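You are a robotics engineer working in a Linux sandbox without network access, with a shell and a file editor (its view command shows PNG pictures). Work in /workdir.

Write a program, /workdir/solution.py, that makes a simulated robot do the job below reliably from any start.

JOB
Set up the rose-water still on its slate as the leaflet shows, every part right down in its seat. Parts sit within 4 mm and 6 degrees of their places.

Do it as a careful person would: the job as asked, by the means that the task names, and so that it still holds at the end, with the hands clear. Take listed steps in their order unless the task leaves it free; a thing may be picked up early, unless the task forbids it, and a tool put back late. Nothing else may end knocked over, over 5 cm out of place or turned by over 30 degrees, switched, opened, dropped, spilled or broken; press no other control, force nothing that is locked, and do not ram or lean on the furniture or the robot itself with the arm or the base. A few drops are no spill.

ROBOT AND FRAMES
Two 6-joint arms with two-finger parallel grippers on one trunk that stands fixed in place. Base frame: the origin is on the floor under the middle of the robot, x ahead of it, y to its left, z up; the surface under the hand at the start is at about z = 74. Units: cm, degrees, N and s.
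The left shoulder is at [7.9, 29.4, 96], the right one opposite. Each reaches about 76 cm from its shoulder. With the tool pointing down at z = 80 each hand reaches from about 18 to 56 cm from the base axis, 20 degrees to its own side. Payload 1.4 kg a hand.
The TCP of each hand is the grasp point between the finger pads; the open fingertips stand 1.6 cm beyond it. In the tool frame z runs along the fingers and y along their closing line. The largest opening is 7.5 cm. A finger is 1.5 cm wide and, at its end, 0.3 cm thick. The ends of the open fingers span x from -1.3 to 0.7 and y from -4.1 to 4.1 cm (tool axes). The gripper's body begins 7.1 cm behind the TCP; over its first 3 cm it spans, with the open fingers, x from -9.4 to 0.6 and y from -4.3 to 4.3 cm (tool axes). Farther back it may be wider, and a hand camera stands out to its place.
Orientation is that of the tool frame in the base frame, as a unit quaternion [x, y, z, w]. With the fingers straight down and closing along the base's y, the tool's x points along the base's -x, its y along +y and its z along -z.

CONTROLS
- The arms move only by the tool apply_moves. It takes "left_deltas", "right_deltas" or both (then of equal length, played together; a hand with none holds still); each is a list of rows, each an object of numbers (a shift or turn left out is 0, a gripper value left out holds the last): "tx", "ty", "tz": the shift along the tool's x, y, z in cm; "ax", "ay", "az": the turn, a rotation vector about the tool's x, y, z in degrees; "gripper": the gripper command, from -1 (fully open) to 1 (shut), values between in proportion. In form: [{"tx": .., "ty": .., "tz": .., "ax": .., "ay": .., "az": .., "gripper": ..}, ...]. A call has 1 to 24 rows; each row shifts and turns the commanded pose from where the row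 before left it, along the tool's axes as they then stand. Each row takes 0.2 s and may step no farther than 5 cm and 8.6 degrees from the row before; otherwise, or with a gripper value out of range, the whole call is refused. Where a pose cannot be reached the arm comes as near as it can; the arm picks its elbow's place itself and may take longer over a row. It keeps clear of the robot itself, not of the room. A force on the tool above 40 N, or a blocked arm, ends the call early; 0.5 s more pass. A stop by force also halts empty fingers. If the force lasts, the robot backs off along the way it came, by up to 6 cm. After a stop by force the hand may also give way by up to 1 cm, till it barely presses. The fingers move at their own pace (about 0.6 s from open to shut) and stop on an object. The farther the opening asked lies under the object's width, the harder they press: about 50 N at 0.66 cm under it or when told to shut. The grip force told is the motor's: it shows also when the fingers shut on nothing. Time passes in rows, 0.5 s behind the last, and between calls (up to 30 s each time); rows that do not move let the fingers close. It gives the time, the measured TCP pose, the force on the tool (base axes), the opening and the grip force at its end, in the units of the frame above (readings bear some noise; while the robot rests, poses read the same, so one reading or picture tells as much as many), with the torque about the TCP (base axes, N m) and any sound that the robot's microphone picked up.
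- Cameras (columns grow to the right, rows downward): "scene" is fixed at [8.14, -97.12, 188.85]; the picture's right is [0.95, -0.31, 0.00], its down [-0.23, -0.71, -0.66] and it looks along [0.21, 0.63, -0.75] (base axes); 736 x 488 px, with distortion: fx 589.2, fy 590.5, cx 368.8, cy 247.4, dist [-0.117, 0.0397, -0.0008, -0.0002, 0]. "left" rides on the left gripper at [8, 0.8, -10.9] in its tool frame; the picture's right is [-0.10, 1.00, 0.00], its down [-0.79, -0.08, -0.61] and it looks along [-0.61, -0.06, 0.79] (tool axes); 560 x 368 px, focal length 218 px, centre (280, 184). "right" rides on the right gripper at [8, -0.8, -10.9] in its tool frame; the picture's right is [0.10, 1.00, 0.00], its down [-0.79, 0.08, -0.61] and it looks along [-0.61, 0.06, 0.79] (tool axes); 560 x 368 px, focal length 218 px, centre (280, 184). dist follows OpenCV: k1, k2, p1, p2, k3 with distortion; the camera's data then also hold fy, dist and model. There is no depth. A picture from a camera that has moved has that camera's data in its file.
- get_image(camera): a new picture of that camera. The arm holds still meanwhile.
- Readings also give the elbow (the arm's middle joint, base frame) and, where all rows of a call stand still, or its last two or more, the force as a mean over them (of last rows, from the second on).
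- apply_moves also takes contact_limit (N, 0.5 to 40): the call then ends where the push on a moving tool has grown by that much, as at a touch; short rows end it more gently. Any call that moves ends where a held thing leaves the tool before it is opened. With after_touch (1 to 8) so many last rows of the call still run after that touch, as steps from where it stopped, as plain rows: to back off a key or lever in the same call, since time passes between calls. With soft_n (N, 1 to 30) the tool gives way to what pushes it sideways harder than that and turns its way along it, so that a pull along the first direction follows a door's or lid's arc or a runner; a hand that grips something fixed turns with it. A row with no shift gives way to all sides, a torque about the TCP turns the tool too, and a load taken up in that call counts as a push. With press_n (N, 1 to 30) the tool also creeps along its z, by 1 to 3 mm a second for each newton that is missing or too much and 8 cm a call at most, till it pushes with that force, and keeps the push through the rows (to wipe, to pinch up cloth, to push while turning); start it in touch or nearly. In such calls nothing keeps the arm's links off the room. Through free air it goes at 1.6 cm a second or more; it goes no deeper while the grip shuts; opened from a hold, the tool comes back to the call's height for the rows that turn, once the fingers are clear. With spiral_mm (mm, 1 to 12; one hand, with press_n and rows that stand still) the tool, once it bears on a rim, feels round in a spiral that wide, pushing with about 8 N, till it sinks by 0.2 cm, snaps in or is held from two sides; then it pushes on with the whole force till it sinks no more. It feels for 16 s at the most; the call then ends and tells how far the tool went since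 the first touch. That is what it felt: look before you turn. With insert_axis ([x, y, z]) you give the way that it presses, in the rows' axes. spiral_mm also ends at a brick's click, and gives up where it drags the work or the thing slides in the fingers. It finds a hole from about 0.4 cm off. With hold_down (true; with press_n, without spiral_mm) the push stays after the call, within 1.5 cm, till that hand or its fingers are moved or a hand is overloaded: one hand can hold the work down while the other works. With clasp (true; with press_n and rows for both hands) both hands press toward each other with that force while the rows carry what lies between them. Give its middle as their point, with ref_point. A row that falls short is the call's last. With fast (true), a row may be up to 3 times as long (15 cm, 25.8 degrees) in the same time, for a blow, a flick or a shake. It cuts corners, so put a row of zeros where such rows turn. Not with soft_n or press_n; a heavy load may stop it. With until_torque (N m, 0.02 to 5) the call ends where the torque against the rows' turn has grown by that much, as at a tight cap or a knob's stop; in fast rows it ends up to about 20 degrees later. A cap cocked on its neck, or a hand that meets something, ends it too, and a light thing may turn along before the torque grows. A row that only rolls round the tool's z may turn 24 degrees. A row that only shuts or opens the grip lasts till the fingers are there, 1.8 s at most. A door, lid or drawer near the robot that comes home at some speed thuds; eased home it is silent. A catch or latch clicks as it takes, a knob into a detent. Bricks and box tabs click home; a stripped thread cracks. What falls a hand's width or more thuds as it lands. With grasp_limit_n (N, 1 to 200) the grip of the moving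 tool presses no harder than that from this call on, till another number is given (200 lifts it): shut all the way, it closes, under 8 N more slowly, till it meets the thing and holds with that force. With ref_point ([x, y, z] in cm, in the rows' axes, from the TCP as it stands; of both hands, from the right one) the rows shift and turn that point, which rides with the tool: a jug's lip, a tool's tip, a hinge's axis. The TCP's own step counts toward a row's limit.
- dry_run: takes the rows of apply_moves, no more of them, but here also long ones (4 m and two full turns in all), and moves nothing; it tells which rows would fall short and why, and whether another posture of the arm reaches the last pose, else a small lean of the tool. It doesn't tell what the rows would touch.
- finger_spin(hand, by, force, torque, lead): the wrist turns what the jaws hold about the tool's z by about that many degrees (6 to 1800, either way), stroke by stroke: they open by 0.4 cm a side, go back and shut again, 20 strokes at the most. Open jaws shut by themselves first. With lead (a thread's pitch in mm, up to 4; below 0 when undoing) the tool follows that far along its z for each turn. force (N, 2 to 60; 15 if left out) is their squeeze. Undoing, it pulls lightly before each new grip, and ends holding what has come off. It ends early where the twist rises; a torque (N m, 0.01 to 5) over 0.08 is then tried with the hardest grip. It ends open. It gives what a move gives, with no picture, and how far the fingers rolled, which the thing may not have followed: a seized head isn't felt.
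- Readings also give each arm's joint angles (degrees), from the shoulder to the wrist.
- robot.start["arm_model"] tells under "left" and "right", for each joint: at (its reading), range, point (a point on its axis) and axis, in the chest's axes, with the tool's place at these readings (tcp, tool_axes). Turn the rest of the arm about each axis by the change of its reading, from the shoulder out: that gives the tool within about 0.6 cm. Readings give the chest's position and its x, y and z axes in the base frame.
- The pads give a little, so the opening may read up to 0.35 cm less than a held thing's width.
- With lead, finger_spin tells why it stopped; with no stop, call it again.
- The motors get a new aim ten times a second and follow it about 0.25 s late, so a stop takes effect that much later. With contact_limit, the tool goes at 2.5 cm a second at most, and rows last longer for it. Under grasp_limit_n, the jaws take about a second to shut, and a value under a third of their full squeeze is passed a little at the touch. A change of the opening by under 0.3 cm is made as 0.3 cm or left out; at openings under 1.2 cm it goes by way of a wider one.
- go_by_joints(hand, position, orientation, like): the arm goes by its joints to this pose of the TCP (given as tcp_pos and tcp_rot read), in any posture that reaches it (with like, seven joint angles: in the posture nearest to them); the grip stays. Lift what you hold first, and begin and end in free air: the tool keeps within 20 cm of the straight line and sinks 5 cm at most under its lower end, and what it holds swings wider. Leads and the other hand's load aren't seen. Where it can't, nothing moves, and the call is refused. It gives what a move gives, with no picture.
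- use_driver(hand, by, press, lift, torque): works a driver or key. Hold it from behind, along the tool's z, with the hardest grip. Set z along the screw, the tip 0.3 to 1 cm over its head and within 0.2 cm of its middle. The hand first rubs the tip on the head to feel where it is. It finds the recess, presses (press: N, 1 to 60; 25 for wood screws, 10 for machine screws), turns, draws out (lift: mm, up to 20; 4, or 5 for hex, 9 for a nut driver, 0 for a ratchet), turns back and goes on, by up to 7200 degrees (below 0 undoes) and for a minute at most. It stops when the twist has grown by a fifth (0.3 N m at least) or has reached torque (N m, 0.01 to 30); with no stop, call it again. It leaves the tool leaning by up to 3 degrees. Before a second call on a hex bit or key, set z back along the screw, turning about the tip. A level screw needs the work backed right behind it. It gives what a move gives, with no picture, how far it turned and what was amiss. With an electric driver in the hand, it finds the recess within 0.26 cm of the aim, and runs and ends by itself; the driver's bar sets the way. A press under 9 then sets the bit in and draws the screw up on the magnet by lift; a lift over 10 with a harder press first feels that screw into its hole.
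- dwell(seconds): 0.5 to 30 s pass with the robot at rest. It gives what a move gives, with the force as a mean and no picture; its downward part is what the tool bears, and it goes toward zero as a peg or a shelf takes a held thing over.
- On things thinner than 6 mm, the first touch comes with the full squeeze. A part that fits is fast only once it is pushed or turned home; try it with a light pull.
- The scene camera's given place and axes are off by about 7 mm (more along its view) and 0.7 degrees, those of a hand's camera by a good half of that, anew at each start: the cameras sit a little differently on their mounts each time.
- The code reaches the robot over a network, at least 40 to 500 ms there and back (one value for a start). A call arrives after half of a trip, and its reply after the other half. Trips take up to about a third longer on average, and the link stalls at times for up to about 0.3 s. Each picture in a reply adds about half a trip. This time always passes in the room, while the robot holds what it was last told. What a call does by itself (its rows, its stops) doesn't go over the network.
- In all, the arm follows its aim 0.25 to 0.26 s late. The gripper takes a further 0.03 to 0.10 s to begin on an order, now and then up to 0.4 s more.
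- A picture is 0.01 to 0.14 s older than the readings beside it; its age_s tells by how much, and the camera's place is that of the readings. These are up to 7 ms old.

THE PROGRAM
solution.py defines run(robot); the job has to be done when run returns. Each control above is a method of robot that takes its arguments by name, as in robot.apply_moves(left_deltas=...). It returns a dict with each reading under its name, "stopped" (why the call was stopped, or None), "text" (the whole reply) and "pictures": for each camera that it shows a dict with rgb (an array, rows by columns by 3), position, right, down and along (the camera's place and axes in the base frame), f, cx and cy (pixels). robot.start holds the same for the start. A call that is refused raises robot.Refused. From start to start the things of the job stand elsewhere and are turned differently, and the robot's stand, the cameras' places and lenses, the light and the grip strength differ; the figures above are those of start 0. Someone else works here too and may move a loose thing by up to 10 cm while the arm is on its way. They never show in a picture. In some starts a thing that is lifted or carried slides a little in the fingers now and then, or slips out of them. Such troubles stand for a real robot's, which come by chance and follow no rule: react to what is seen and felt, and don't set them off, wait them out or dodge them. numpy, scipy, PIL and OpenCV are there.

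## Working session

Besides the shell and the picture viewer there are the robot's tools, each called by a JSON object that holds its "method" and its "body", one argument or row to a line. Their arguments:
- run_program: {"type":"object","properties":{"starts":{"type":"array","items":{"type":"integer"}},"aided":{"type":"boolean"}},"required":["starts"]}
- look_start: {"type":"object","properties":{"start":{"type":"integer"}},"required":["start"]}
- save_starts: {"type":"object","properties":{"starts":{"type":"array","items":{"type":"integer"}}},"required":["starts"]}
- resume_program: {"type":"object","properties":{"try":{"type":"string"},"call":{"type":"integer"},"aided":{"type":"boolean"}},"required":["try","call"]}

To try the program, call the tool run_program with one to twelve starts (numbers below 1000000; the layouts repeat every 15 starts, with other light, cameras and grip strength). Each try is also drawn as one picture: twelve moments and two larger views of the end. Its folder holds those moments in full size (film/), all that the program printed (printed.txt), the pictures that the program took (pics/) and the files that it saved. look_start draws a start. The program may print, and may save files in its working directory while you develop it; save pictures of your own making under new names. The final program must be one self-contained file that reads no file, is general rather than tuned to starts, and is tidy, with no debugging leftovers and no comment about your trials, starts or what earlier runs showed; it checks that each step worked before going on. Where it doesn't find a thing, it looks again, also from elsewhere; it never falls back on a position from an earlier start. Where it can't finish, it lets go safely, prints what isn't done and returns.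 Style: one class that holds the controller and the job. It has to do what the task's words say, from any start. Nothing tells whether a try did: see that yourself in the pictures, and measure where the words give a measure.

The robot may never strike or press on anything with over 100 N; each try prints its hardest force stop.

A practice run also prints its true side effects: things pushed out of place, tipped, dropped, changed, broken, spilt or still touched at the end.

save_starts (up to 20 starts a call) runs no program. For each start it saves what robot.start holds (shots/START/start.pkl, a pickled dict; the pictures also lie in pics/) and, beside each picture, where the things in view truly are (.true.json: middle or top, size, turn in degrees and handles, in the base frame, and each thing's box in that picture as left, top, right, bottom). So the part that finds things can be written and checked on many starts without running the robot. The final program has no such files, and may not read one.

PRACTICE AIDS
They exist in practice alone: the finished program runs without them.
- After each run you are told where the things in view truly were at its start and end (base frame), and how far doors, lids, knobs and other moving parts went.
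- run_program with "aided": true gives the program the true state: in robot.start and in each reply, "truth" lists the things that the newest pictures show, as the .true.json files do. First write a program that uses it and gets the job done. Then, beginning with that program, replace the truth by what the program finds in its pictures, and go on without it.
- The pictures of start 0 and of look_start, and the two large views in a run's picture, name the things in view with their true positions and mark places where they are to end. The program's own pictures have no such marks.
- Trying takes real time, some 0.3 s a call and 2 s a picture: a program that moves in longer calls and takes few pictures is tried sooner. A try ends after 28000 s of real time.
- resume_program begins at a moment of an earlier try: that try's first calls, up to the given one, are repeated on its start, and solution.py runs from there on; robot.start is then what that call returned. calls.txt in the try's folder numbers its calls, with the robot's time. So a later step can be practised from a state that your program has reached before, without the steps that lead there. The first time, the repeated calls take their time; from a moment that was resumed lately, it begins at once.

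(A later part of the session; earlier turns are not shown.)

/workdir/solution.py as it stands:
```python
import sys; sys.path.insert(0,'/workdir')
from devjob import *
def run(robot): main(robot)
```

```bash
cd /workdir && cat devrun.py devjob.py build.py
```

```text
"dev wrapper: logs looks and calls"
from dev import *
import os
class Dev(StillBuilder):
    def __init__(s,robot):
        s.nshot=0; s.t=0; s.calls=[]; s.truth={}; super().__init__(robot); os.makedirs('snap',exist_ok=True)
    def read(s,reply):
        s.t=reply.get('time_s',0); s.last=reply; return super().read(reply)
    def state(s):
        return dict(x=s.x.copy(),P=s.P.copy(),seated=list(s.seated),lost=dict(s.lost),inland=None if s.inland is None else s.inland.astype(np.float16),things={n:(t.T,t.holder and t.holder.name) for n,t in s.things.items()},extra={n:{k:v for k,v in vars(t).items() if k in('gap','misses','laid')} for n,t in s.things.items()},
          arms={a.name:{k:v for k,v in vars(a).items() if k!='held'} for a in s.arms})
    def restore(s,d):
        s.x=d['x'].copy(); s.P=d['P'].astype(float); s.seated=list(d['seated']); s.inland=d.get('inland'); s.lost=dict(d.get('lost',{})); A={a.name:a for a in s.arms}
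        for a in s.arms: vars(a).update(d['arms'][a.name]); a.held=None; a.table=list(a.table)
        for n,(T,h) in d['things'].items():
            t=s.things[n]; t.T=T; t.holder=A.get(h)
            if h: A[h].held=t
            vars(t).update(d.get('extra',{}).get(n,{}))
    def shoot(s,arm):
        g=s.robot.get_image; box=[]
        class Spy:
            def get_image(_,**k): box.append(g(**k)); return box[0]
        r=s.robot; s.robot=Spy()
        try: v=super().shoot(arm)
        finally: s.robot=r
        for o in box[0].get('truth',[]): s.truth[o['name']]=o
        s.nshot+=1; v.n=s.nshot
        d={k:x for k,x in vars(v).items() if k not in('arm','tones','maps','rgb')}; d['arm']=arm.name
        pickle.dump(dict(view=d,state=s.state(),truth=box[0].get('truth'),t=s.t,jpg=cv2.imencode('.png',v.rgb)[1]),open('snap/%03d.pkl'%v.n,'wb'))
        return v
    def load(s,run,n,restore=True):
        d=pickle.load(open('%s/snap/%03d.pkl'%(run,n),'rb'))
        if restore: s.restore(d['state'])
        v=Record(**d['view']); v.arm=s.arms[v.arm=='right']; v.rgb=cv2.imdecode(d['jpg'],1); v.tones=tones(v.rgb); v.maps={}; v.wander=0; v.truth=d['truth']; return v
class Null:
    def __init__(s,start=0): s.start=pickle.load(open(f'/workdir/shots/{start}/start.pkl','rb'))
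def offline(start=0,cls=Dev):
    J=cls.__new__(cls); J.nshot=0; J.t=0; J.calls=[]; J.truth={}; StillBuilder.__init__(J,Null(start)); return J
def save(J,tag): pickle.dump(J.state(),open('snap/%s.pkl'%tag,'wb'))
"dev: verbose job wrapper"
from devrun import *
def kind(p): return getattr(p.finish,'func',p.finish).__name__
class D(Dev):
    cur=None; verbose=1
    def say(s,*a):
        print(*a,file=s.log,flush=True)
    def __init__(s,robot):
        s.log=open('log.txt','w'); super().__init__(robot)
    def off(s):
        th=s.cur
        if th is None or th.T is None: return ''
        T=s.place(th); G=s.seat_pose(th.name); d=T[:3,3]-G[:3,3]
        return 'off %s tilt %.1f'%(d,angle(T[:3,2],Z)) if norm(d)<14 else ''
    def glide(s,arm,T,*a,**k):
        super().glide(arm,T,*a,**k); H=s.hand(arm)
        s.say('  glide err',H[:3,3]-T[:3,3],'%.1f'%np.degrees(norm(untwist(inv(T)@H)[3:])),s.off())
    def search(s,th,views,fallen=False):
        O=super().search(th,views,fallen)
        if fallen: s.say('SEARCH',[short(t.name) for t in th],*['%s%s t%d %.2f/%.2f'%(short(o.thing.name),o.place.round(1),angle(o.T[:3,2],Z),o.rank,o.rating) for o in O[:4]])
        return O
    def accept(s,o,least):
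        was=o.thing.T; super().accept(o,least)
        if was is None and o.thing.T is not None and s.inland is not None and least!=.4: t=s.truth.get(o.thing.name,{}); s.say('FOUND',o.thing.name,o.place,'%d'%angle(o.T[:3,2],Z),'%.2f'%o.rating,'true',t.get('centre'),t.get('tilt'))
    def recover(s,th):
        s.say('RECOVER width',th.holder.width); super().recover(th)
    def put_aside(s,th):
        s.say('ASIDE',th.name,th.misses); super().put_aside(th)
    def move(s,th,early=False):
        try: super().move(th,early)
        except Exception:
            import traceback; s.say('GIVEUP',traceback.format_exc()); raise
    def lose(s,th):
        s.say('LOSE',th.name,th.T[:3,3],s.truth.get(th.name,{}).get('centre')); super().lose(th)
    def survey(s):
        t=time.time(); super().survey(); save(s,'survey'); s.say('SURVEY %.0f'%(time.time()-t))
    def set_down(s,th,T,steady):
        s.say('SET_DOWN',th.name,T[:3,3],T[:3,2],steady); super().set_down(th,T,steady)
    def tell(s,n,arms,sups,t=None):
        e=''
        if t and t.name in s.truth and t.T is not None: e='true c%s foot %.1f tilt %s'%(s.truth[t.name]['centre'],s.truth[t.name]['foot_top_z'][0],s.truth[t.name]['tilt'])
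        bad=[short(k)+':%.2f/%d'%(x.share,x.length) for sp in sups for k,x in sp.items() if k in s.things and x.share<.33 and x.length>20]
        s.say(' look',n,''.join(a.name[0] for a in arms),*['%.2f/%d'%(sp[t.name].share,sp[t.name].length) for sp in sups if t and t.name in sp],s.off(),e,*bad)
    def look(s,arm):
        v=super().look(arm); s.tell(v.n,[arm],[v.support]); return v
    def absorb(s,v,*a):
        s.lastsup=getattr(s,'lastsup',[])[-5:]+[super().absorb(v,*a).support]; return v
    def confirm(s,t,*arms):
        s.lastsup=[]
        try: b=super().confirm(t,*arms)
        except Setback: s.tell(s.nshot,arms,s.lastsup,t); raise
        s.tell('%d%s'%(s.nshot,'*'*(len(s.lastsup)//len(arms)-1)),arms,b.supports,t); return b
    def follow(s,arm,path,push=None):
        super().follow(arm,path,push)
        if push and len(push)==11 and push[0]: s.say('  rub',s.off())
    def pick(s,th,p):
        s.cur=None; s.say('PICK',th.name,p.arm.name,'cost %.1f pitch %d %s t=%d'%(p.cost,angle((th.T@p.grip)[:3,2],-Z),kind(p),s.t)); super().pick(th,p); s.say(' width',p.arm.width,'gap',p.gap)
    def shove(s,r,p):
        s.say('SHOVE',r.name,p.cost,p.way,p.T[:3,3],'true',s.truth.get(r.name,{}).get('centre')); super().shove(r,p); s.say(' shoved to',r.T[:3,3],'true',s.truth.get(r.name))
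    def withdraw(s,arm,gap,T):
        if abs(arm.width-gap)>.5: s.say('  WITHDRAW width',arm.width,'gap',gap)
        super().withdraw(arm,gap,T)
    def pass_on(s,th,plan):
        p=plan; s.say('PASS',th.name,p.arm.name,middle(th,p.target),'gap',p.gap); super().pass_on(th,p)
    def insert(s,th):
        s.cur=th; s.say('INSERT',th.name); super().insert(th); s.say('DONE',th.name,s.off())
def call_of(run,n):
    return [int(l.split()[0]) for l in open(f'/workdir/runs/{run}/calls.txt') if 'get_image' in l][n-1]
def resumed(robot,run,n,cls=D):
    "a builder as it stood right after look n of that run"
    J=offline(int(run.split('start')[1])%15,cls); J.log=open('log.txt','w'); os.makedirs('snap',exist_ok=True)
    v=J.load('/workdir/runs/'+run,n); J.absorb(v); J.robot=robot; J.nshot=n; return J
SEATS={BURNER:(7.5,1.8),BOTTLE:(-8.5,1.8),WICK:(7.5,4),CONE:(-8.5,6.6),STOVE:(7.5,1.8),TRIPOD:(-8.5,1.8),BOILER:(7.5,8.8),POT:(-8.5,13),SIEVE:(7.5,15.8),COIL:(-8.5,11.8),COLUMN:(7.5,16.8),HELMET:(7.5,21.8),PIPE:(-.5,22.4),DIAL:(7.5,31.0)}
def report(J):
    tr=J.robot.get_image(camera='scene').get('truth')
    if tr is None: return
    for o in tr: J.truth[o['name']]=o
    if SLATE not in J.truth: return
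    S=J.truth[SLATE]; bad=[]; R=turn(Z,S['yaw']+90)
    for n,(y,z) in SEATS.items():
        o=J.truth.get(n)
        if not o: bad.append(short(n)+' unseen'); continue
        d=np.r_[o['centre'][:2],o['foot_top_z'][0]]-np.r_[S['centre'][:2],74]-R@[0,y,z]
        if norm(d[:2])>.33 or abs(d[2])>.21 or o['tilt']>3: bad.append('%s %s tilt %s'%(short(n),d.round(1),o['tilt']))
    for n,p,a in ((BOILER,180,0),(PIPE,360,0)):
        if n in J.truth and abs((J.truth[n]['yaw']-S['yaw']-a+p/2)%p-p/2)>4: bad.append('%s yaw %s'%(short(n),J.truth[n]['yaw']))
    print('CHECK',bad or 'all good','looks',J.nshot)
def hook(J):
    import still
    def p(*a):
        print(*a); J.say(a[0].replace('Setback:','SETBACK'))
    still.print=p; return J
def main(robot):
    J=hook(D(robot))
    try: J.work()
    finally: report(J)
class Dropper(D):
    "practice: lets go of some parts on the way"
    def arm_drops(s,share,only=None):
        r=np.random.default_rng(int(os.getcwd().split('start')[-1])); s.drops={}
        for n in STEPS:
            k,f=r.choice([1,2,2,2,3,4]),r.uniform(.25,1)
            if r.random()<share and (not only or short(n) in only): s.drops[n]=[k,f]
        return s
    def follow(s,arm,path,push=None):
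        d=arm.held and s.drops.get(arm.held.name)
        if d:
            d[0]-=1
            if d[0]==0:
                super().follow(arm,path[:max(1,int(len(path)*d[1]))]); s.say('DROP',arm.held.name,s.place(arm.held)[:3,3])
                s.send(arm,[{'gripper':float(1-opening(arm.gap,1.5)/3.75)}]); s.robot.dwell(seconds=1); s.send(arm,[{'gripper':1.0}]); raise Setback('practice drop')
        super().follow(arm,path,push)
def drops(robot,share,only=None):
    J=hook(Dropper(robot).arm_drops(share,only))
    try: J.work()
    finally: report(J)
def carry_on(robot,run,n):
    J=hook(resumed(robot,run,n))
    try:
        for _ in range(20):
            for name in J.undone()[:1]: J.say('MOVE',name); J.move(J.things[name])
    finally: J.stand_back(); report(J)
def first(robot,count):
    J=hook(D(robot))
    try:
        J.survey()
        for n in STEPS: J.move(J.things[n],True)
        for n in list(STEPS)[:count]: J.move(J.things[n])
    except Setback as e: print('GAVE UP',e)
    J.stand_back()
import glob,sys
code=''.join(open(f).read() for f in sorted(glob.glob('/workdir/src/*.py')))
open('/workdir/still.py','w').write(code)
if 'final' in sys.argv: open('/workdir/solution.py','w').write(code)
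```

```bash
cd /workdir && cat src/a_geo.py src/b_models.py src/c_arm.py
```

```text
"""Sets up the rose-water still on its slate in the order of the leaflet.

Every part has a small solid model. The hand cameras' pictures are matched against the models' edges, and one
Kalman filter keeps both the parts' poses and the arms' own errors. A planner picks grasps and paths that keep
clear of everything seen. Each part is lined up over its seat under both cameras, lowered, let go and checked.
Units are cm and degrees; twists hold cm and radians.
"""
from contextlib import suppress
from functools import partial
from types import SimpleNamespace as Record

import cv2
import numpy as np
from scipy.linalg import block_diag
from scipy.ndimage import maximum_filter1d
from scipy.sparse.csgraph import dijkstra
from scipy.spatial import ConvexHull, cKDTree
from scipy.spatial.transform import Rotation

X, Y, Z = np.eye(3)
inv, norm = np.linalg.inv, np.linalg.norm


# ---------------------------------------------------------------------------------------------------- poses

def unit(v):
    v = np.asarray(v, float)
    return v / np.maximum(norm(v, axis=-1, keepdims=True), 1e-12)


def skew(v):
    return np.cross(np.eye(3), v)


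def turn(axis, degrees):
    """The rotation about an axis, or one for each angle of an array."""
    K, a = skew(unit(axis)), np.radians(degrees)[..., None, None]
    return np.eye(3) + np.sin(a) * K + (1 - np.cos(a)) * (K @ K)


def pose(p=(0, 0, 0), R=np.eye(3)):
    p, R = np.asarray(p, float), np.asarray(R)
    T = np.zeros(np.broadcast_shapes(p.shape[:-1], R.shape[:-2]) + (4, 4))
    T[..., :3, :3], T[..., :3, 3], T[..., 3, 3] = R, p, 1
    return T


def spin(degrees):
    return pose(R=turn(Z, degrees))


def carry(T, points):
    return np.asarray(points, float) @ np.swapaxes(T[..., :3, :3], -1, -2) + T[..., None, :3, 3]


def twist(v, pivot=np.zeros(3)):
    R = Rotation.from_rotvec(v[..., 3:]).as_matrix()
    return pose(v[..., :3] + pivot - R @ pivot, R)


def untwist(T):
    return np.r_[T[:3, 3], Rotation.from_matrix(T[:3, :3]).as_rotvec()]


def adjoint(T):
    R = T[:3, :3]
    return np.block([[R, skew(T[:3, 3]) @ R], [np.zeros((3, 3)), R]])


def angle(a, b):
    return np.degrees(np.arccos(np.clip((unit(a) * unit(b)).sum(-1), -1, 1)))


def grid(*axes):
    return np.stack(np.meshgrid(*axes, indexing='ij'), -1).reshape(-1, len(axes))


def ring(count):
    a = (np.arange(count) + 0.5) * 2 * np.pi / count
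    return np.c_[np.cos(a), np.sin(a), np.zeros(count)]


def spread(points, spacing):
    """Indices of a subset of the points that lie about so far apart."""
    return np.unique(np.floor(points / spacing).astype(int), axis=0, return_index=True)[1]


# --------------------------------------------------------------------------------------------------- solids

def segment_distance(points, a, b):
    d = b - a
    length2 = (d * d).sum(1)
    along = points @ d.T - (a * d).sum(1)
    t = np.clip(along / length2, 0, 1)
    square = (points ** 2).sum(1)[:, None] - 2 * points @ a.T + (a * a).sum(1) - t * (2 * along - t * length2)
    return np.sqrt(np.maximum(square.min(1), 0))


def lathe(paint, profile, at=(0, 0, 0)):
    """A turned solid; the profile lists radius, height, radius, height ... with the outer side going up."""
    a = np.reshape(np.array(profile, float), (-1, 2))
    b, at = np.roll(a, -1, 0), np.array(at, float)
    real = (a[:, 0] > 0) | (b[:, 0] > 0)
    normal = unit((b - a)[:, ::-1] * [1, -1])
    sharp = (normal * np.roll(normal, 1, 0)).sum(1) < 0.85
    creases, hoops, skin = [], [], []
    for i in np.flatnonzero(real):
        if sharp[i] and a[i, 0] > 0:
            c = ring(int(14 + 14 * a[i, 0]))
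            creases.append(np.c_[at + c * a[i, 0] + Z * a[i, 1], np.cross(Z, c)])
        j = (i + 1) % len(a)
        first = normal[i] if sharp[i] else unit(normal[i] + normal[i - 1])
        last = normal[i] if sharp[j] else unit(normal[i] + normal[j])
        count = int(norm(b[i] - a[i]) / 0.25 + 0.7)
        for k in range(count):
            t = (k + 0.5) / count
            (r, z), n = a[i] + t * (b[i] - a[i]), unit(first + t * (last - first))
            if n[0] > 0.05:
                hoops.append(np.r_[at + Z * z, Z, r, n])
            if k % 2 == 0:
                c = ring(int(5 + 11 * r))
                skin.append(np.c_[at + c * r + Z * z, c * n[0] + Z * n[1]])
    step, low = 0.025, np.array([0, a[:, 1].min() - 1.5])
    size = ((a.max(0) + 1.5 - low) / step).astype(int)
    q = low + (grid(*map(np.arange, size)) + 0.5) * step
    slope = (b[:, 0] - a[:, 0]) / np.where(a[:, 1] == b[:, 1], 1, b[:, 1] - a[:, 1])
    crossed = ((a[:, 1] > q[:, 1:]) != (b[:, 1] > q[:, 1:])) & (q[:, :1] < a[:, 0] + (q[:, 1:] - a[:, 1]) * slope)
    table = (segment_distance(q, a[real], b[real]) * (1 - 2 * (crossed.sum(1) % 2))).reshape(size)

    def distance(points):
        r, z = np.hypot(points[:, 0] - at[0], points[:, 1] - at[1]) / step, (points[:, 2] - at[2] - low[1]) / step
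        i, j = np.minimum(r, size[0] - 1), np.clip(z, 0, size[1] - 1)
        near, beyond = table[i.astype(int), j.astype(int)], np.hypot(r - i, z - j) * step
        return np.where(beyond > 0, np.sqrt(near ** 2 + beyond * (beyond + 2.9)), near)

    return Record(paint=paint, creases=creases, hoops=hoops, skin=skin, distance=distance)


def tube(paint, radius, path):
    """A round bar along a path."""
    path = np.reshape(np.array(path, float), (-1, 3))
    run = np.r_[0, np.cumsum(norm(np.diff(path, axis=0), axis=1))]
    centres = np.array([np.interp(np.arange(0.15, run[-1], 0.35), run, c) for c in path.T]).T
    axes = unit(np.gradient(centres, axis=0))
    u = unit(np.cross(axes, [0.61, 0.53, 0.59]))
    normals = [(c * u + s * np.cross(axes, u))[::2] for c, s, _ in ring(6)]
    return Record(paint=paint, creases=[], hoops=[np.r_[c, a, radius, 1, 0] for c, a in zip(centres, axes)],
                  skin=[np.c_[centres[::2] + radius * n, n] for n in normals],
                  distance=lambda points: segment_distance(points, path[:-1], path[1:]) - radius)


def block(paint, corners):
    """The convex solid round the corners."""
    corners = np.reshape(np.array(corners, float), (-1, 3))
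    hull = ConvexHull(corners)
    planes = hull.equations
    creases, skin = [], []
    for i, face in enumerate(hull.simplices):
        for k, j in enumerate(hull.neighbors[i]):
            if j > i and planes[i, :3] @ planes[j, :3] < 0.9:
                a, b = corners[np.delete(face, k)]
                count = int(norm(b - a) ** 0.75 / 0.3) + 1
                t = (np.arange(count)[:, None] + 0.5) / count
                creases.append(np.c_[a + t * (b - a), np.tile(unit(b - a), (count, 1))])
        a, b, c = corners[face]
        count = int(norm(np.cross(b - a, c - a)) ** 0.9) + 1
        w = (np.arange(1, count + 1)[:, None] * [0.7549, 0.5698] + 0.5) % 1
        w = np.where(w.sum(1, keepdims=True) > 1, 1 - w, w)
        skin.append(np.c_[a + w @ [b - a, c - a], np.tile(planes[i, :3], (count, 1))])
    planes = np.unique(planes.round(6), axis=0)
    low, high = corners.min(0), corners.max(0)

    def distance(points):
        d = (points @ planes[:, :3].T + planes[:, 3]).max(1)
        return np.where(d > 0, np.maximum(d, norm(points - np.clip(points, low, high), axis=1)), d)

    return Record(paint=paint, creases=creases, hoops=[], skin=skin, distance=distance)


def box(paint, *spans):
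    return block(paint, grid(*spans))


def solid(*pieces):
    """Joins pieces into one body with its sharp edges, smooth hoops, surface points and distance function."""
    def distance(points):
        return np.min([p.distance(points) for p in pieces], axis=0)

    def gather(field, width):
        rows = [np.vstack(getattr(p, field) + [np.zeros((0, width))]) for p in pieces]
        return np.vstack(rows), np.repeat([p.paint for p in pieces], [len(r) for r in rows])

    creases, hoops, (skin, paint) = gather('creases', 6)[0], gather('hoops', 9)[0], gather('skin', 6)
    outer = distance(skin[:, :3] + 0.05 * skin[:, 3:]) > 0
    cloud = np.vstack([creases[:, :3], skin[outer, :3]])
    low, high = cloud.min(0), cloud.max(0)
    shells = [np.vstack(p.creases + p.skin)[:, :3] for p in pieces]
    return Record(creases=creases, hoops=hoops, skin=skin[outer], paint=paint[outer], distance=distance, cloud=cloud,
                  shells=[points[ConvexHull(points).vertices] for points in shells],
                  low=low, high=high, centre=(low + high) / 2, radius=norm(cloud - (low + high) / 2, axis=1).max())


def outline(body, eye):
    """Points and tangents of the edges that a body could show to an eye given in the body's frame."""
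    centre, axis, r, nr, nz = np.split(body.hoops, [3, 6, 7, 8], axis=1)
    height = ((eye - centre) * axis).sum(1, keepdims=True)
    out = eye - centre - height * axis
    cos = (r - nz * height / nr) / np.maximum(norm(out, axis=1, keepdims=True), 1e-6)
    rows = [body.creases]
    for side in (1, -1):
        radial = cos * unit(out) + side * np.sqrt(np.maximum(1 - cos ** 2, 0)) * np.cross(axis, unit(out))
        points = centre + r * radial
        rows.append(np.c_[points, unit(np.cross(nr * radial + nz * axis, points - eye))][abs(cos[:, 0]) < 1])
    return np.vstack(rows)


def blocked(body, eye, points, margin=0.0):
    """Whether the body, grown by the margin, stands between each point and the eye (all in the body's frame)."""
    far = norm(eye - points, axis=1)
    ray = (eye - points) / far[:, None] + 1e-9
    a, b = (body.low - margin - 0.1 - points) / ray, (body.high + margin + 0.1 - points) / ray
    t, end = np.maximum(np.minimum(a, b).max(1), 0.1), np.minimum(np.maximum(a, b).min(1), far)
    hit = np.zeros(len(points), bool)
    live = np.flatnonzero(t < end)
    while len(live):
        d = body.distance(points[live] + t[live, None] * ray[live]) - margin
        hit[live] = d < -0.02
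        t[live] += np.maximum(d, 0.08)
        live = live[~hit[live] & (t[live] < end[live])]
    return hit


# ------------------------------------------------------------------------------------------------ the things

TABLE = 74.0
SLATE, SOCKETS, STEPPED, DRILLED, LEAFLET = 'slate base', (90, 210, 330), 'stepped rest', 'drilled rest', 'leaflet'
BURNER, BOTTLE, WICK, CONE = 'spirit burner', 'receiving bottle', 'wick holder', 'steel drip cone'
STOVE, TRIPOD, BOILER, POT = 'black stove ring', 'black tripod', 'copper boiler', 'cooler pot'
SIEVE, COIL, COLUMN, HELMET = 'petal sieve', 'cooling coil', 'petal column', 'copper helmet'
PIPE, DIAL = 'vapour pipe', 'dial thermometer'


def make_leaflet():
    """The leaning card and the space behind it; only its face is matched with pictures."""
    wedge = solid(block('white', [(x, y, z) for x in (-21.05, 21.05) for y, z in ((0, 0), (13.9, 26.3), (19, 0))]))
    wedge.creases = wedge.creases[wedge.creases[:, 1] < 0.1 + wedge.creases[:, 2] * 13.9 / 26.3]
    wedge.skin = wedge.skin[wedge.skin[:, 4] < -0.5]
    return wedge


def make_bodies():
    """The solid of each thing, standing upright on its origin."""
    turns = np.linspace(0, 4, 57)
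    helix = np.c_[3.35 * np.cos(2 * np.pi * turns), 3.35 * np.sin(2 * np.pi * turns), 3.7 + 1.025 * turns]
    feet = [turn(Z, a) @ X * 4.7 for a in SOCKETS]
    return {
        SLATE: solid(
            box('slate', (-14.95, 14.95), (-7.45, 7.45), (0.4, 1.8)),
            *[lathe('brass', [r, 1.8, r + 0.3, 1.8, r + 0.3, 2.27, r, 2.27], x * X)
              for r, x in ((5.55, -7.5), (2.8, -7.5), (2.0, 8.5))],
            *[lathe('brass', [.42, 1.8, .8, 1.8, .8, 2.6, .66, 2.6, .42, 2.33], f + 8.5 * X) for f in feet]),
        LEAFLET: make_leaflet(),
        STOVE: solid(lathe('black', [5.15, 0, 5.38, 0, 5.38, 7.75, 5.5, 7.75, 5.5, 8, 5.15, 8])),
        TRIPOD: solid(
            lathe('black', [3.4, 10.8, 5.2, 10.8, 5.2, 11.3, 4.6, 11.3, 4.6, 11.8, 4.3, 11.8, 4.3, 11.3, 3.4, 11.3]),
            *[lathe('black', [0, 0, .32, 0, .32, 10.8, 0, 10.8], f) for f in feet]),
        BOILER: solid(
            lathe('copper', [0, 0, 4.95, 0, 4.95, .8, 5.8, .85, 5.95, 1.3, 6.05, 2.8, 5.85, 4.5, 5.5, 5.55, 5.1, 6,
                             4.4, 6.45, 2.95, 7.1, 2.95, 8.8, 2.7, 8.8, 2.7, 7, 2.25, 7, 2.25, 6.7, 0, 6.7]),
            *[tube('brass', .22, [s * 5.6, -1.4, 4.75, s * 8.05, -1.4, 5.8, s * 8.05, 1.4, 5.8, s * 5.6, 1.4, 4.75])
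              for s in (1, -1)]),
        POT: solid(lathe('copper', [.52, 0, 4.12, 0, 4.12, 7.4, 4.2, 7.4, 4.2, 7.6, 3.95, 7.6, 3.95, .3, 1.12, .3,
                                    1.12, 1.4, .72, 1.4, .52, 1.1])),
        DRILLED: solid(box('wood', (-12.25, 12.25), (-3.5, 3.5), (0, 3.4))),
        STEPPED: solid(box('wood', (-10.2, 10.2), (-2.4, 2.4), (0, 1.8)),
                       box('wood', (-10.2, -5.8), (-2.4, 2.4), (0, 6.8))),
        PIPE: solid(
            lathe('copper', [0, 5, .5, 5, .5, 6.2, .65, 6.2, .65, 10.1, .38, 10.1, .3, 9.9, .3, 8, 0, 8], -8 * X),
            lathe('brass', [0, 6.2, .95, 6.2, .95, 6.55, 0, 6.55], -8 * X),
            tube('copper', .57, [-7.4, 0, 7.66, -4, 0, 8, 6.6, 0, 5.4, 7.6, 0, 4.7, 8, 0, 3.55, 8, 0, 1.75]),
            lathe('brass', [0, 1.2, .95, 1.2, .95, 1.55, 0, 1.55], 8 * X),
            lathe('copper', [0, 0, .5, 0, .5, 1.2, 0, 1.2], 8 * X)),
        HELMET: solid(lathe('copper', [0, 0, 2.6, 0, 2.6, .8, 3.05, .8, 3.05, 1, 2.85, 1, 3.4, 1.8, 3.6, 2.3, 3.6, 2.75,
                                       3.4, 3.3, 2.85, 4.1, 2, 4.7, .95, 5.2, .95, 6.8, .77, 6.8, .62, 6.6, .62, 5.2,
                                       0, 5.2])),
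        COLUMN: solid(lathe('copper', [2.35, 0, 2.6, 0, 2.6, .8, 3.05, .8, 3.05, 1, 2.87, 1, 2.87, 5.6, 2.97, 5.6,
                                       2.97, 5.8, 2.68, 5.8, 2.68, 1, 2.35, 1])),
        COIL: solid(
            lathe('copper', [0, 0, .43, 0, .43, 2.6, 0, 2.6]),
            lathe('brass', [0, 2.6, 1, 2.6, 1, 3.2, 0, 3.2]),
            tube('copper', .35, np.vstack([[0.6, 0, 3.05], helix, [0.6, 0, 8.95]])),
            lathe('brass', [0, 8.9, .65, 8.9, .95, 9.4, .95, 11.8, .78, 11.8, .63, 11.6, .63, 10, 0, 10])),
        BURNER: solid(lathe('brass', [0, 0, 2.7, 0, 2.7, 2.1, 2.55, 2.3, 1.2, 2.6, 1.2, 3.2, .9, 3.2, .78, 3.05,
                                      .78, 2, 0, 2])),
        SIEVE: solid(lathe('copper', [0, 0, 2.6, 0, 2.6, .25, 0, .25]),
                     lathe('brass', [0, .25, .35, .25, .35, 1.55, .6, 1.55, .6, 2.7, .52, 2.8, 0, 2.8])),
        BOTTLE: solid(lathe('glass', [0, 0, 1.88, 0, 1.88, 4.25, .92, 5.4, .92, 6.6, .65, 6.6, .65, 4.5, 0, 4.5])),
        DIAL: solid(lathe('steel', [0, 0, .2, .2, .2, 1.5, .5, 1.5, .5, 2.1, 1.75, 2.1, 1.75, 3.05, 0, 3.05]),
                    lathe('white', [0, 3, 1.62, 3, 1.62, 3.1, 0, 3.1])),
        CONE: solid(lathe('steel', [0, 0, .45, 0, .45, 1.8, 1, 1.8, 1, 2, 2, 3, 2, 3.8, 1.88, 3.8, 1.88, 3.1,
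                                    .27, 1.9, 0, 1.9])),
        WICK: solid(lathe('brass', [0, 0, .65, 0, .65, 1, 1.1, 1, 1.1, 1.85, .4, 1.85, .4, 2.3, 0, 2.3]),
                    lathe('white', [0, 2.3, .33, 2.3, .33, 2.9, 0, 2.9])),
    }


def make_finger(side):
    """One finger in the tool's frame, with its pad at y = 0."""
    cuts = [[(x, side * y, z) for x in across for y in through] for z, across, through in (
        (1.58, (0, .6), (-.08, .21)), (1, (-.67, .68), (-.06, .28)), (-1.3, (-2.92, .68), (.05, .71)),
        (-6.1, (-7.1, .72), (.34, 2.65)))]
    finger = solid(*[block('black', a + b) for a, b in zip(cuts, cuts[1:])])
    finger.creases = finger.creases[(abs(finger.creases[:, 5]) > 0.1) | (finger.creases[:, 2] > 1.5)]
    return finger


# --------------------------------------------------------------------------------------------------- the arms

UPPER_ARM, FOREARM, FOREARM_BEND, WRIST = 26.4, 25.224, 13.76, 7.4
HAND = np.array([4.41, 0, 16.63])
DOWN = np.diag([-1.0, 1, -1])
LOWEST, HIGHEST = np.array([-85, -60, 21, -85, 18, -114]), np.array([85, 112, 168, 85, 162, 114])
STIFFNESS = np.radians([80, 80, 80, 10, 10, 10])
FINGER_BALLS, HAND_BALLS, ARM_BALLS = 54, 79, 88
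ARMS_APART = np.array([0, 0, 0, 4.5, 0])  # the robot won't bring its arms closer together than this
DRAG, DRAG_SPREAD = np.array([[0.25, 0.9, 0.5, 0.5, 0.3, 0.35], [0.08, 0.2, 0.3, 0.3, 0.1, 0.1]])


def forward(arm, q):
    """The tool's pose at joint angles q, and a point on each joint's axis and its direction."""
    q = np.moveaxis(np.asarray(q, float), -1, 0)
    plane = turn(Z, -arm.side * q[0])
    lower = plane @ turn(Y, q[1] + q[2] + q[3] - 180)
    R = lower @ turn(X, arm.side * (q[4] - 90)) @ turn(Z, arm.side * q[5]) @ DOWN
    shoulder = arm.root + 2 * plane[..., 0]
    elbow = shoulder + UPPER_ARM * (plane @ turn(Y, q[1]))[..., 2]
    wrist = elbow + FOREARM * (plane @ turn(Y, q[1] + q[2] - FOREARM_BEND))[..., 2]
    hand = wrist - WRIST * lower[..., 2]
    points = [arm.root + 0 * hand, shoulder, elbow, wrist, hand, hand]
    axes = [-arm.side * plane[..., 2], *[plane[..., 1]] * 3, arm.side * lower[..., 0], -arm.side * R[..., 2]]
    return pose(hand + R @ HAND, R), np.stack(points, -2), np.stack(axes, -2)


def backward(arm, T):
    """The joint angles for tool poses; nan where they are out of reach."""
    R = T[..., :3, :3]
    hand = T[..., :3, 3] - R @ HAND - arm.root
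    heading = np.degrees(np.arctan2(hand[..., 1], hand[..., 0]))
    M = turn(Z, -heading) @ R @ DOWN
    pitch = np.arctan2(M[..., 0, 2], M[..., 2, 2]) + np.pi
    out = np.hypot(hand[..., 0], hand[..., 1]) - 2 - WRIST * np.sin(pitch)
    up = hand[..., 2] - WRIST * np.cos(pitch)
    cos = (out ** 2 + up ** 2 - UPPER_ARM ** 2 - FOREARM ** 2) / (2 * UPPER_ARM * FOREARM)
    bend = np.arccos(np.where(abs(cos) <= 1, cos, np.nan))
    lean = np.degrees(np.arctan2(out, up) - np.arctan2(FOREARM * np.sin(bend), UPPER_ARM + FOREARM * cos))
    elbow = np.degrees(bend) + FOREARM_BEND
    return np.stack([-arm.side * heading, lean, elbow, np.degrees(pitch) - lean - elbow,
                     90 - arm.side * np.degrees(np.arcsin(np.clip(M[..., 1, 2], -1, 1))),
                     arm.side * np.degrees(np.arctan2(M[..., 1, 0], M[..., 1, 1]))], -1)


def burden(arm, q):
    """Roughly the torque of the arm's own weight on each joint, in N m."""
    T, points, axes = forward(arm, q)
    masses = [(points[..., j:j + 2, :].mean(-2), kg, j) for j, kg in ((1, 1.4), (2, 0.9), (3, 0.45))]
    masses.append((points[..., 4, :] + 6 * T[..., :3, 2], 1.0, 4))
    return sum((axes * np.cross(at[..., None, :] - points, -0.0981 * kg * Z)).sum(-1) * (np.arange(6) <= last)
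               for at, kg, last in masses)


def tool_turn(heading, pitch, roll=0.0):
    """The tool leaning by pitch from straight down toward a heading, with its camera below."""
    return turn(Z, heading) @ turn(Y, -np.asarray(pitch)) @ DOWN @ turn(Z, roll)


def strain(q):
    """How awkward postures are; inf at the joints' ends."""
    spare = np.minimum(q - LOWEST, HIGHEST - q)
    cost = (np.maximum(1 - spare / 14, 0) ** 2).sum(-1) + ((q[..., 4] - 90) / 90) ** 2 + (q[..., 5] / 150) ** 2
    cost += 2 * np.maximum(1 - (q[..., 2] - LOWEST[2]) / 28, 0) ** 2
    return np.where((spare > 0).all(-1), cost, np.inf)


def hand_balls(side, width):
    """Balls that fill a hand, in the tool's frame: x, y, z, radius and the gap each should keep."""
    balls = []
    for z in (1.47, 0.8, 0.1, -0.7, -1.5, -2.4, -3.5, -4.8, -6.2):
        r, front, back, gap = (np.interp(-z, [-1.6, 1.5, 6.3], v) for v in
                               ([.13, .38, 1.3], [.62, .7, .7], [-.2, -2.9, -7.1], [.3, .5, 1]))
        balls += [(x, s * (width / 2 + r), z, r, gap) for x in np.linspace(back + r, front - r, 3) for s in (1, -1)]
    balls += [(x, y, -8.5, 1.7, 1.2) for x in (-1, -3.3, -5.6, -7.9) for y in (-3.2, 0, 3.2)]
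    balls += [(x, s * y, z, 1, 0.8) for x, y, z in ((-8.7, 3.6, -7.8), (-7.6, width / 2 + 2.3, -7)) for s in (1, -1)]
    balls += [(x, 0.1 * side * x, -13 + 0.15 * x, 0.8, 1.2) for x in (0, 1.5, 3, 4.5, 6, 7.5)]
    return np.array(balls + [(8.6, 0.85 * side, -11.7, 1.45, 1), (-4.4, 0, -12.5, 3.4, 1.5), (-4.4, 0, -16.6, 4.3, 2)])


def link_balls(joints):
    """Balls along the forearm and the upper arm, given the points on the joints' axes."""
    shares = np.array([(0, 0, 1 - t, t) for t in np.linspace(1, 0, 6)] + [(0, t, 1 - t, 0) for t in (.25, .5, .75)])
    centres = shares @ joints[..., :4, :]
    return np.concatenate([centres, np.broadcast_to([4.4, 2], centres.shape[:-1] + (2,))], -1)
```

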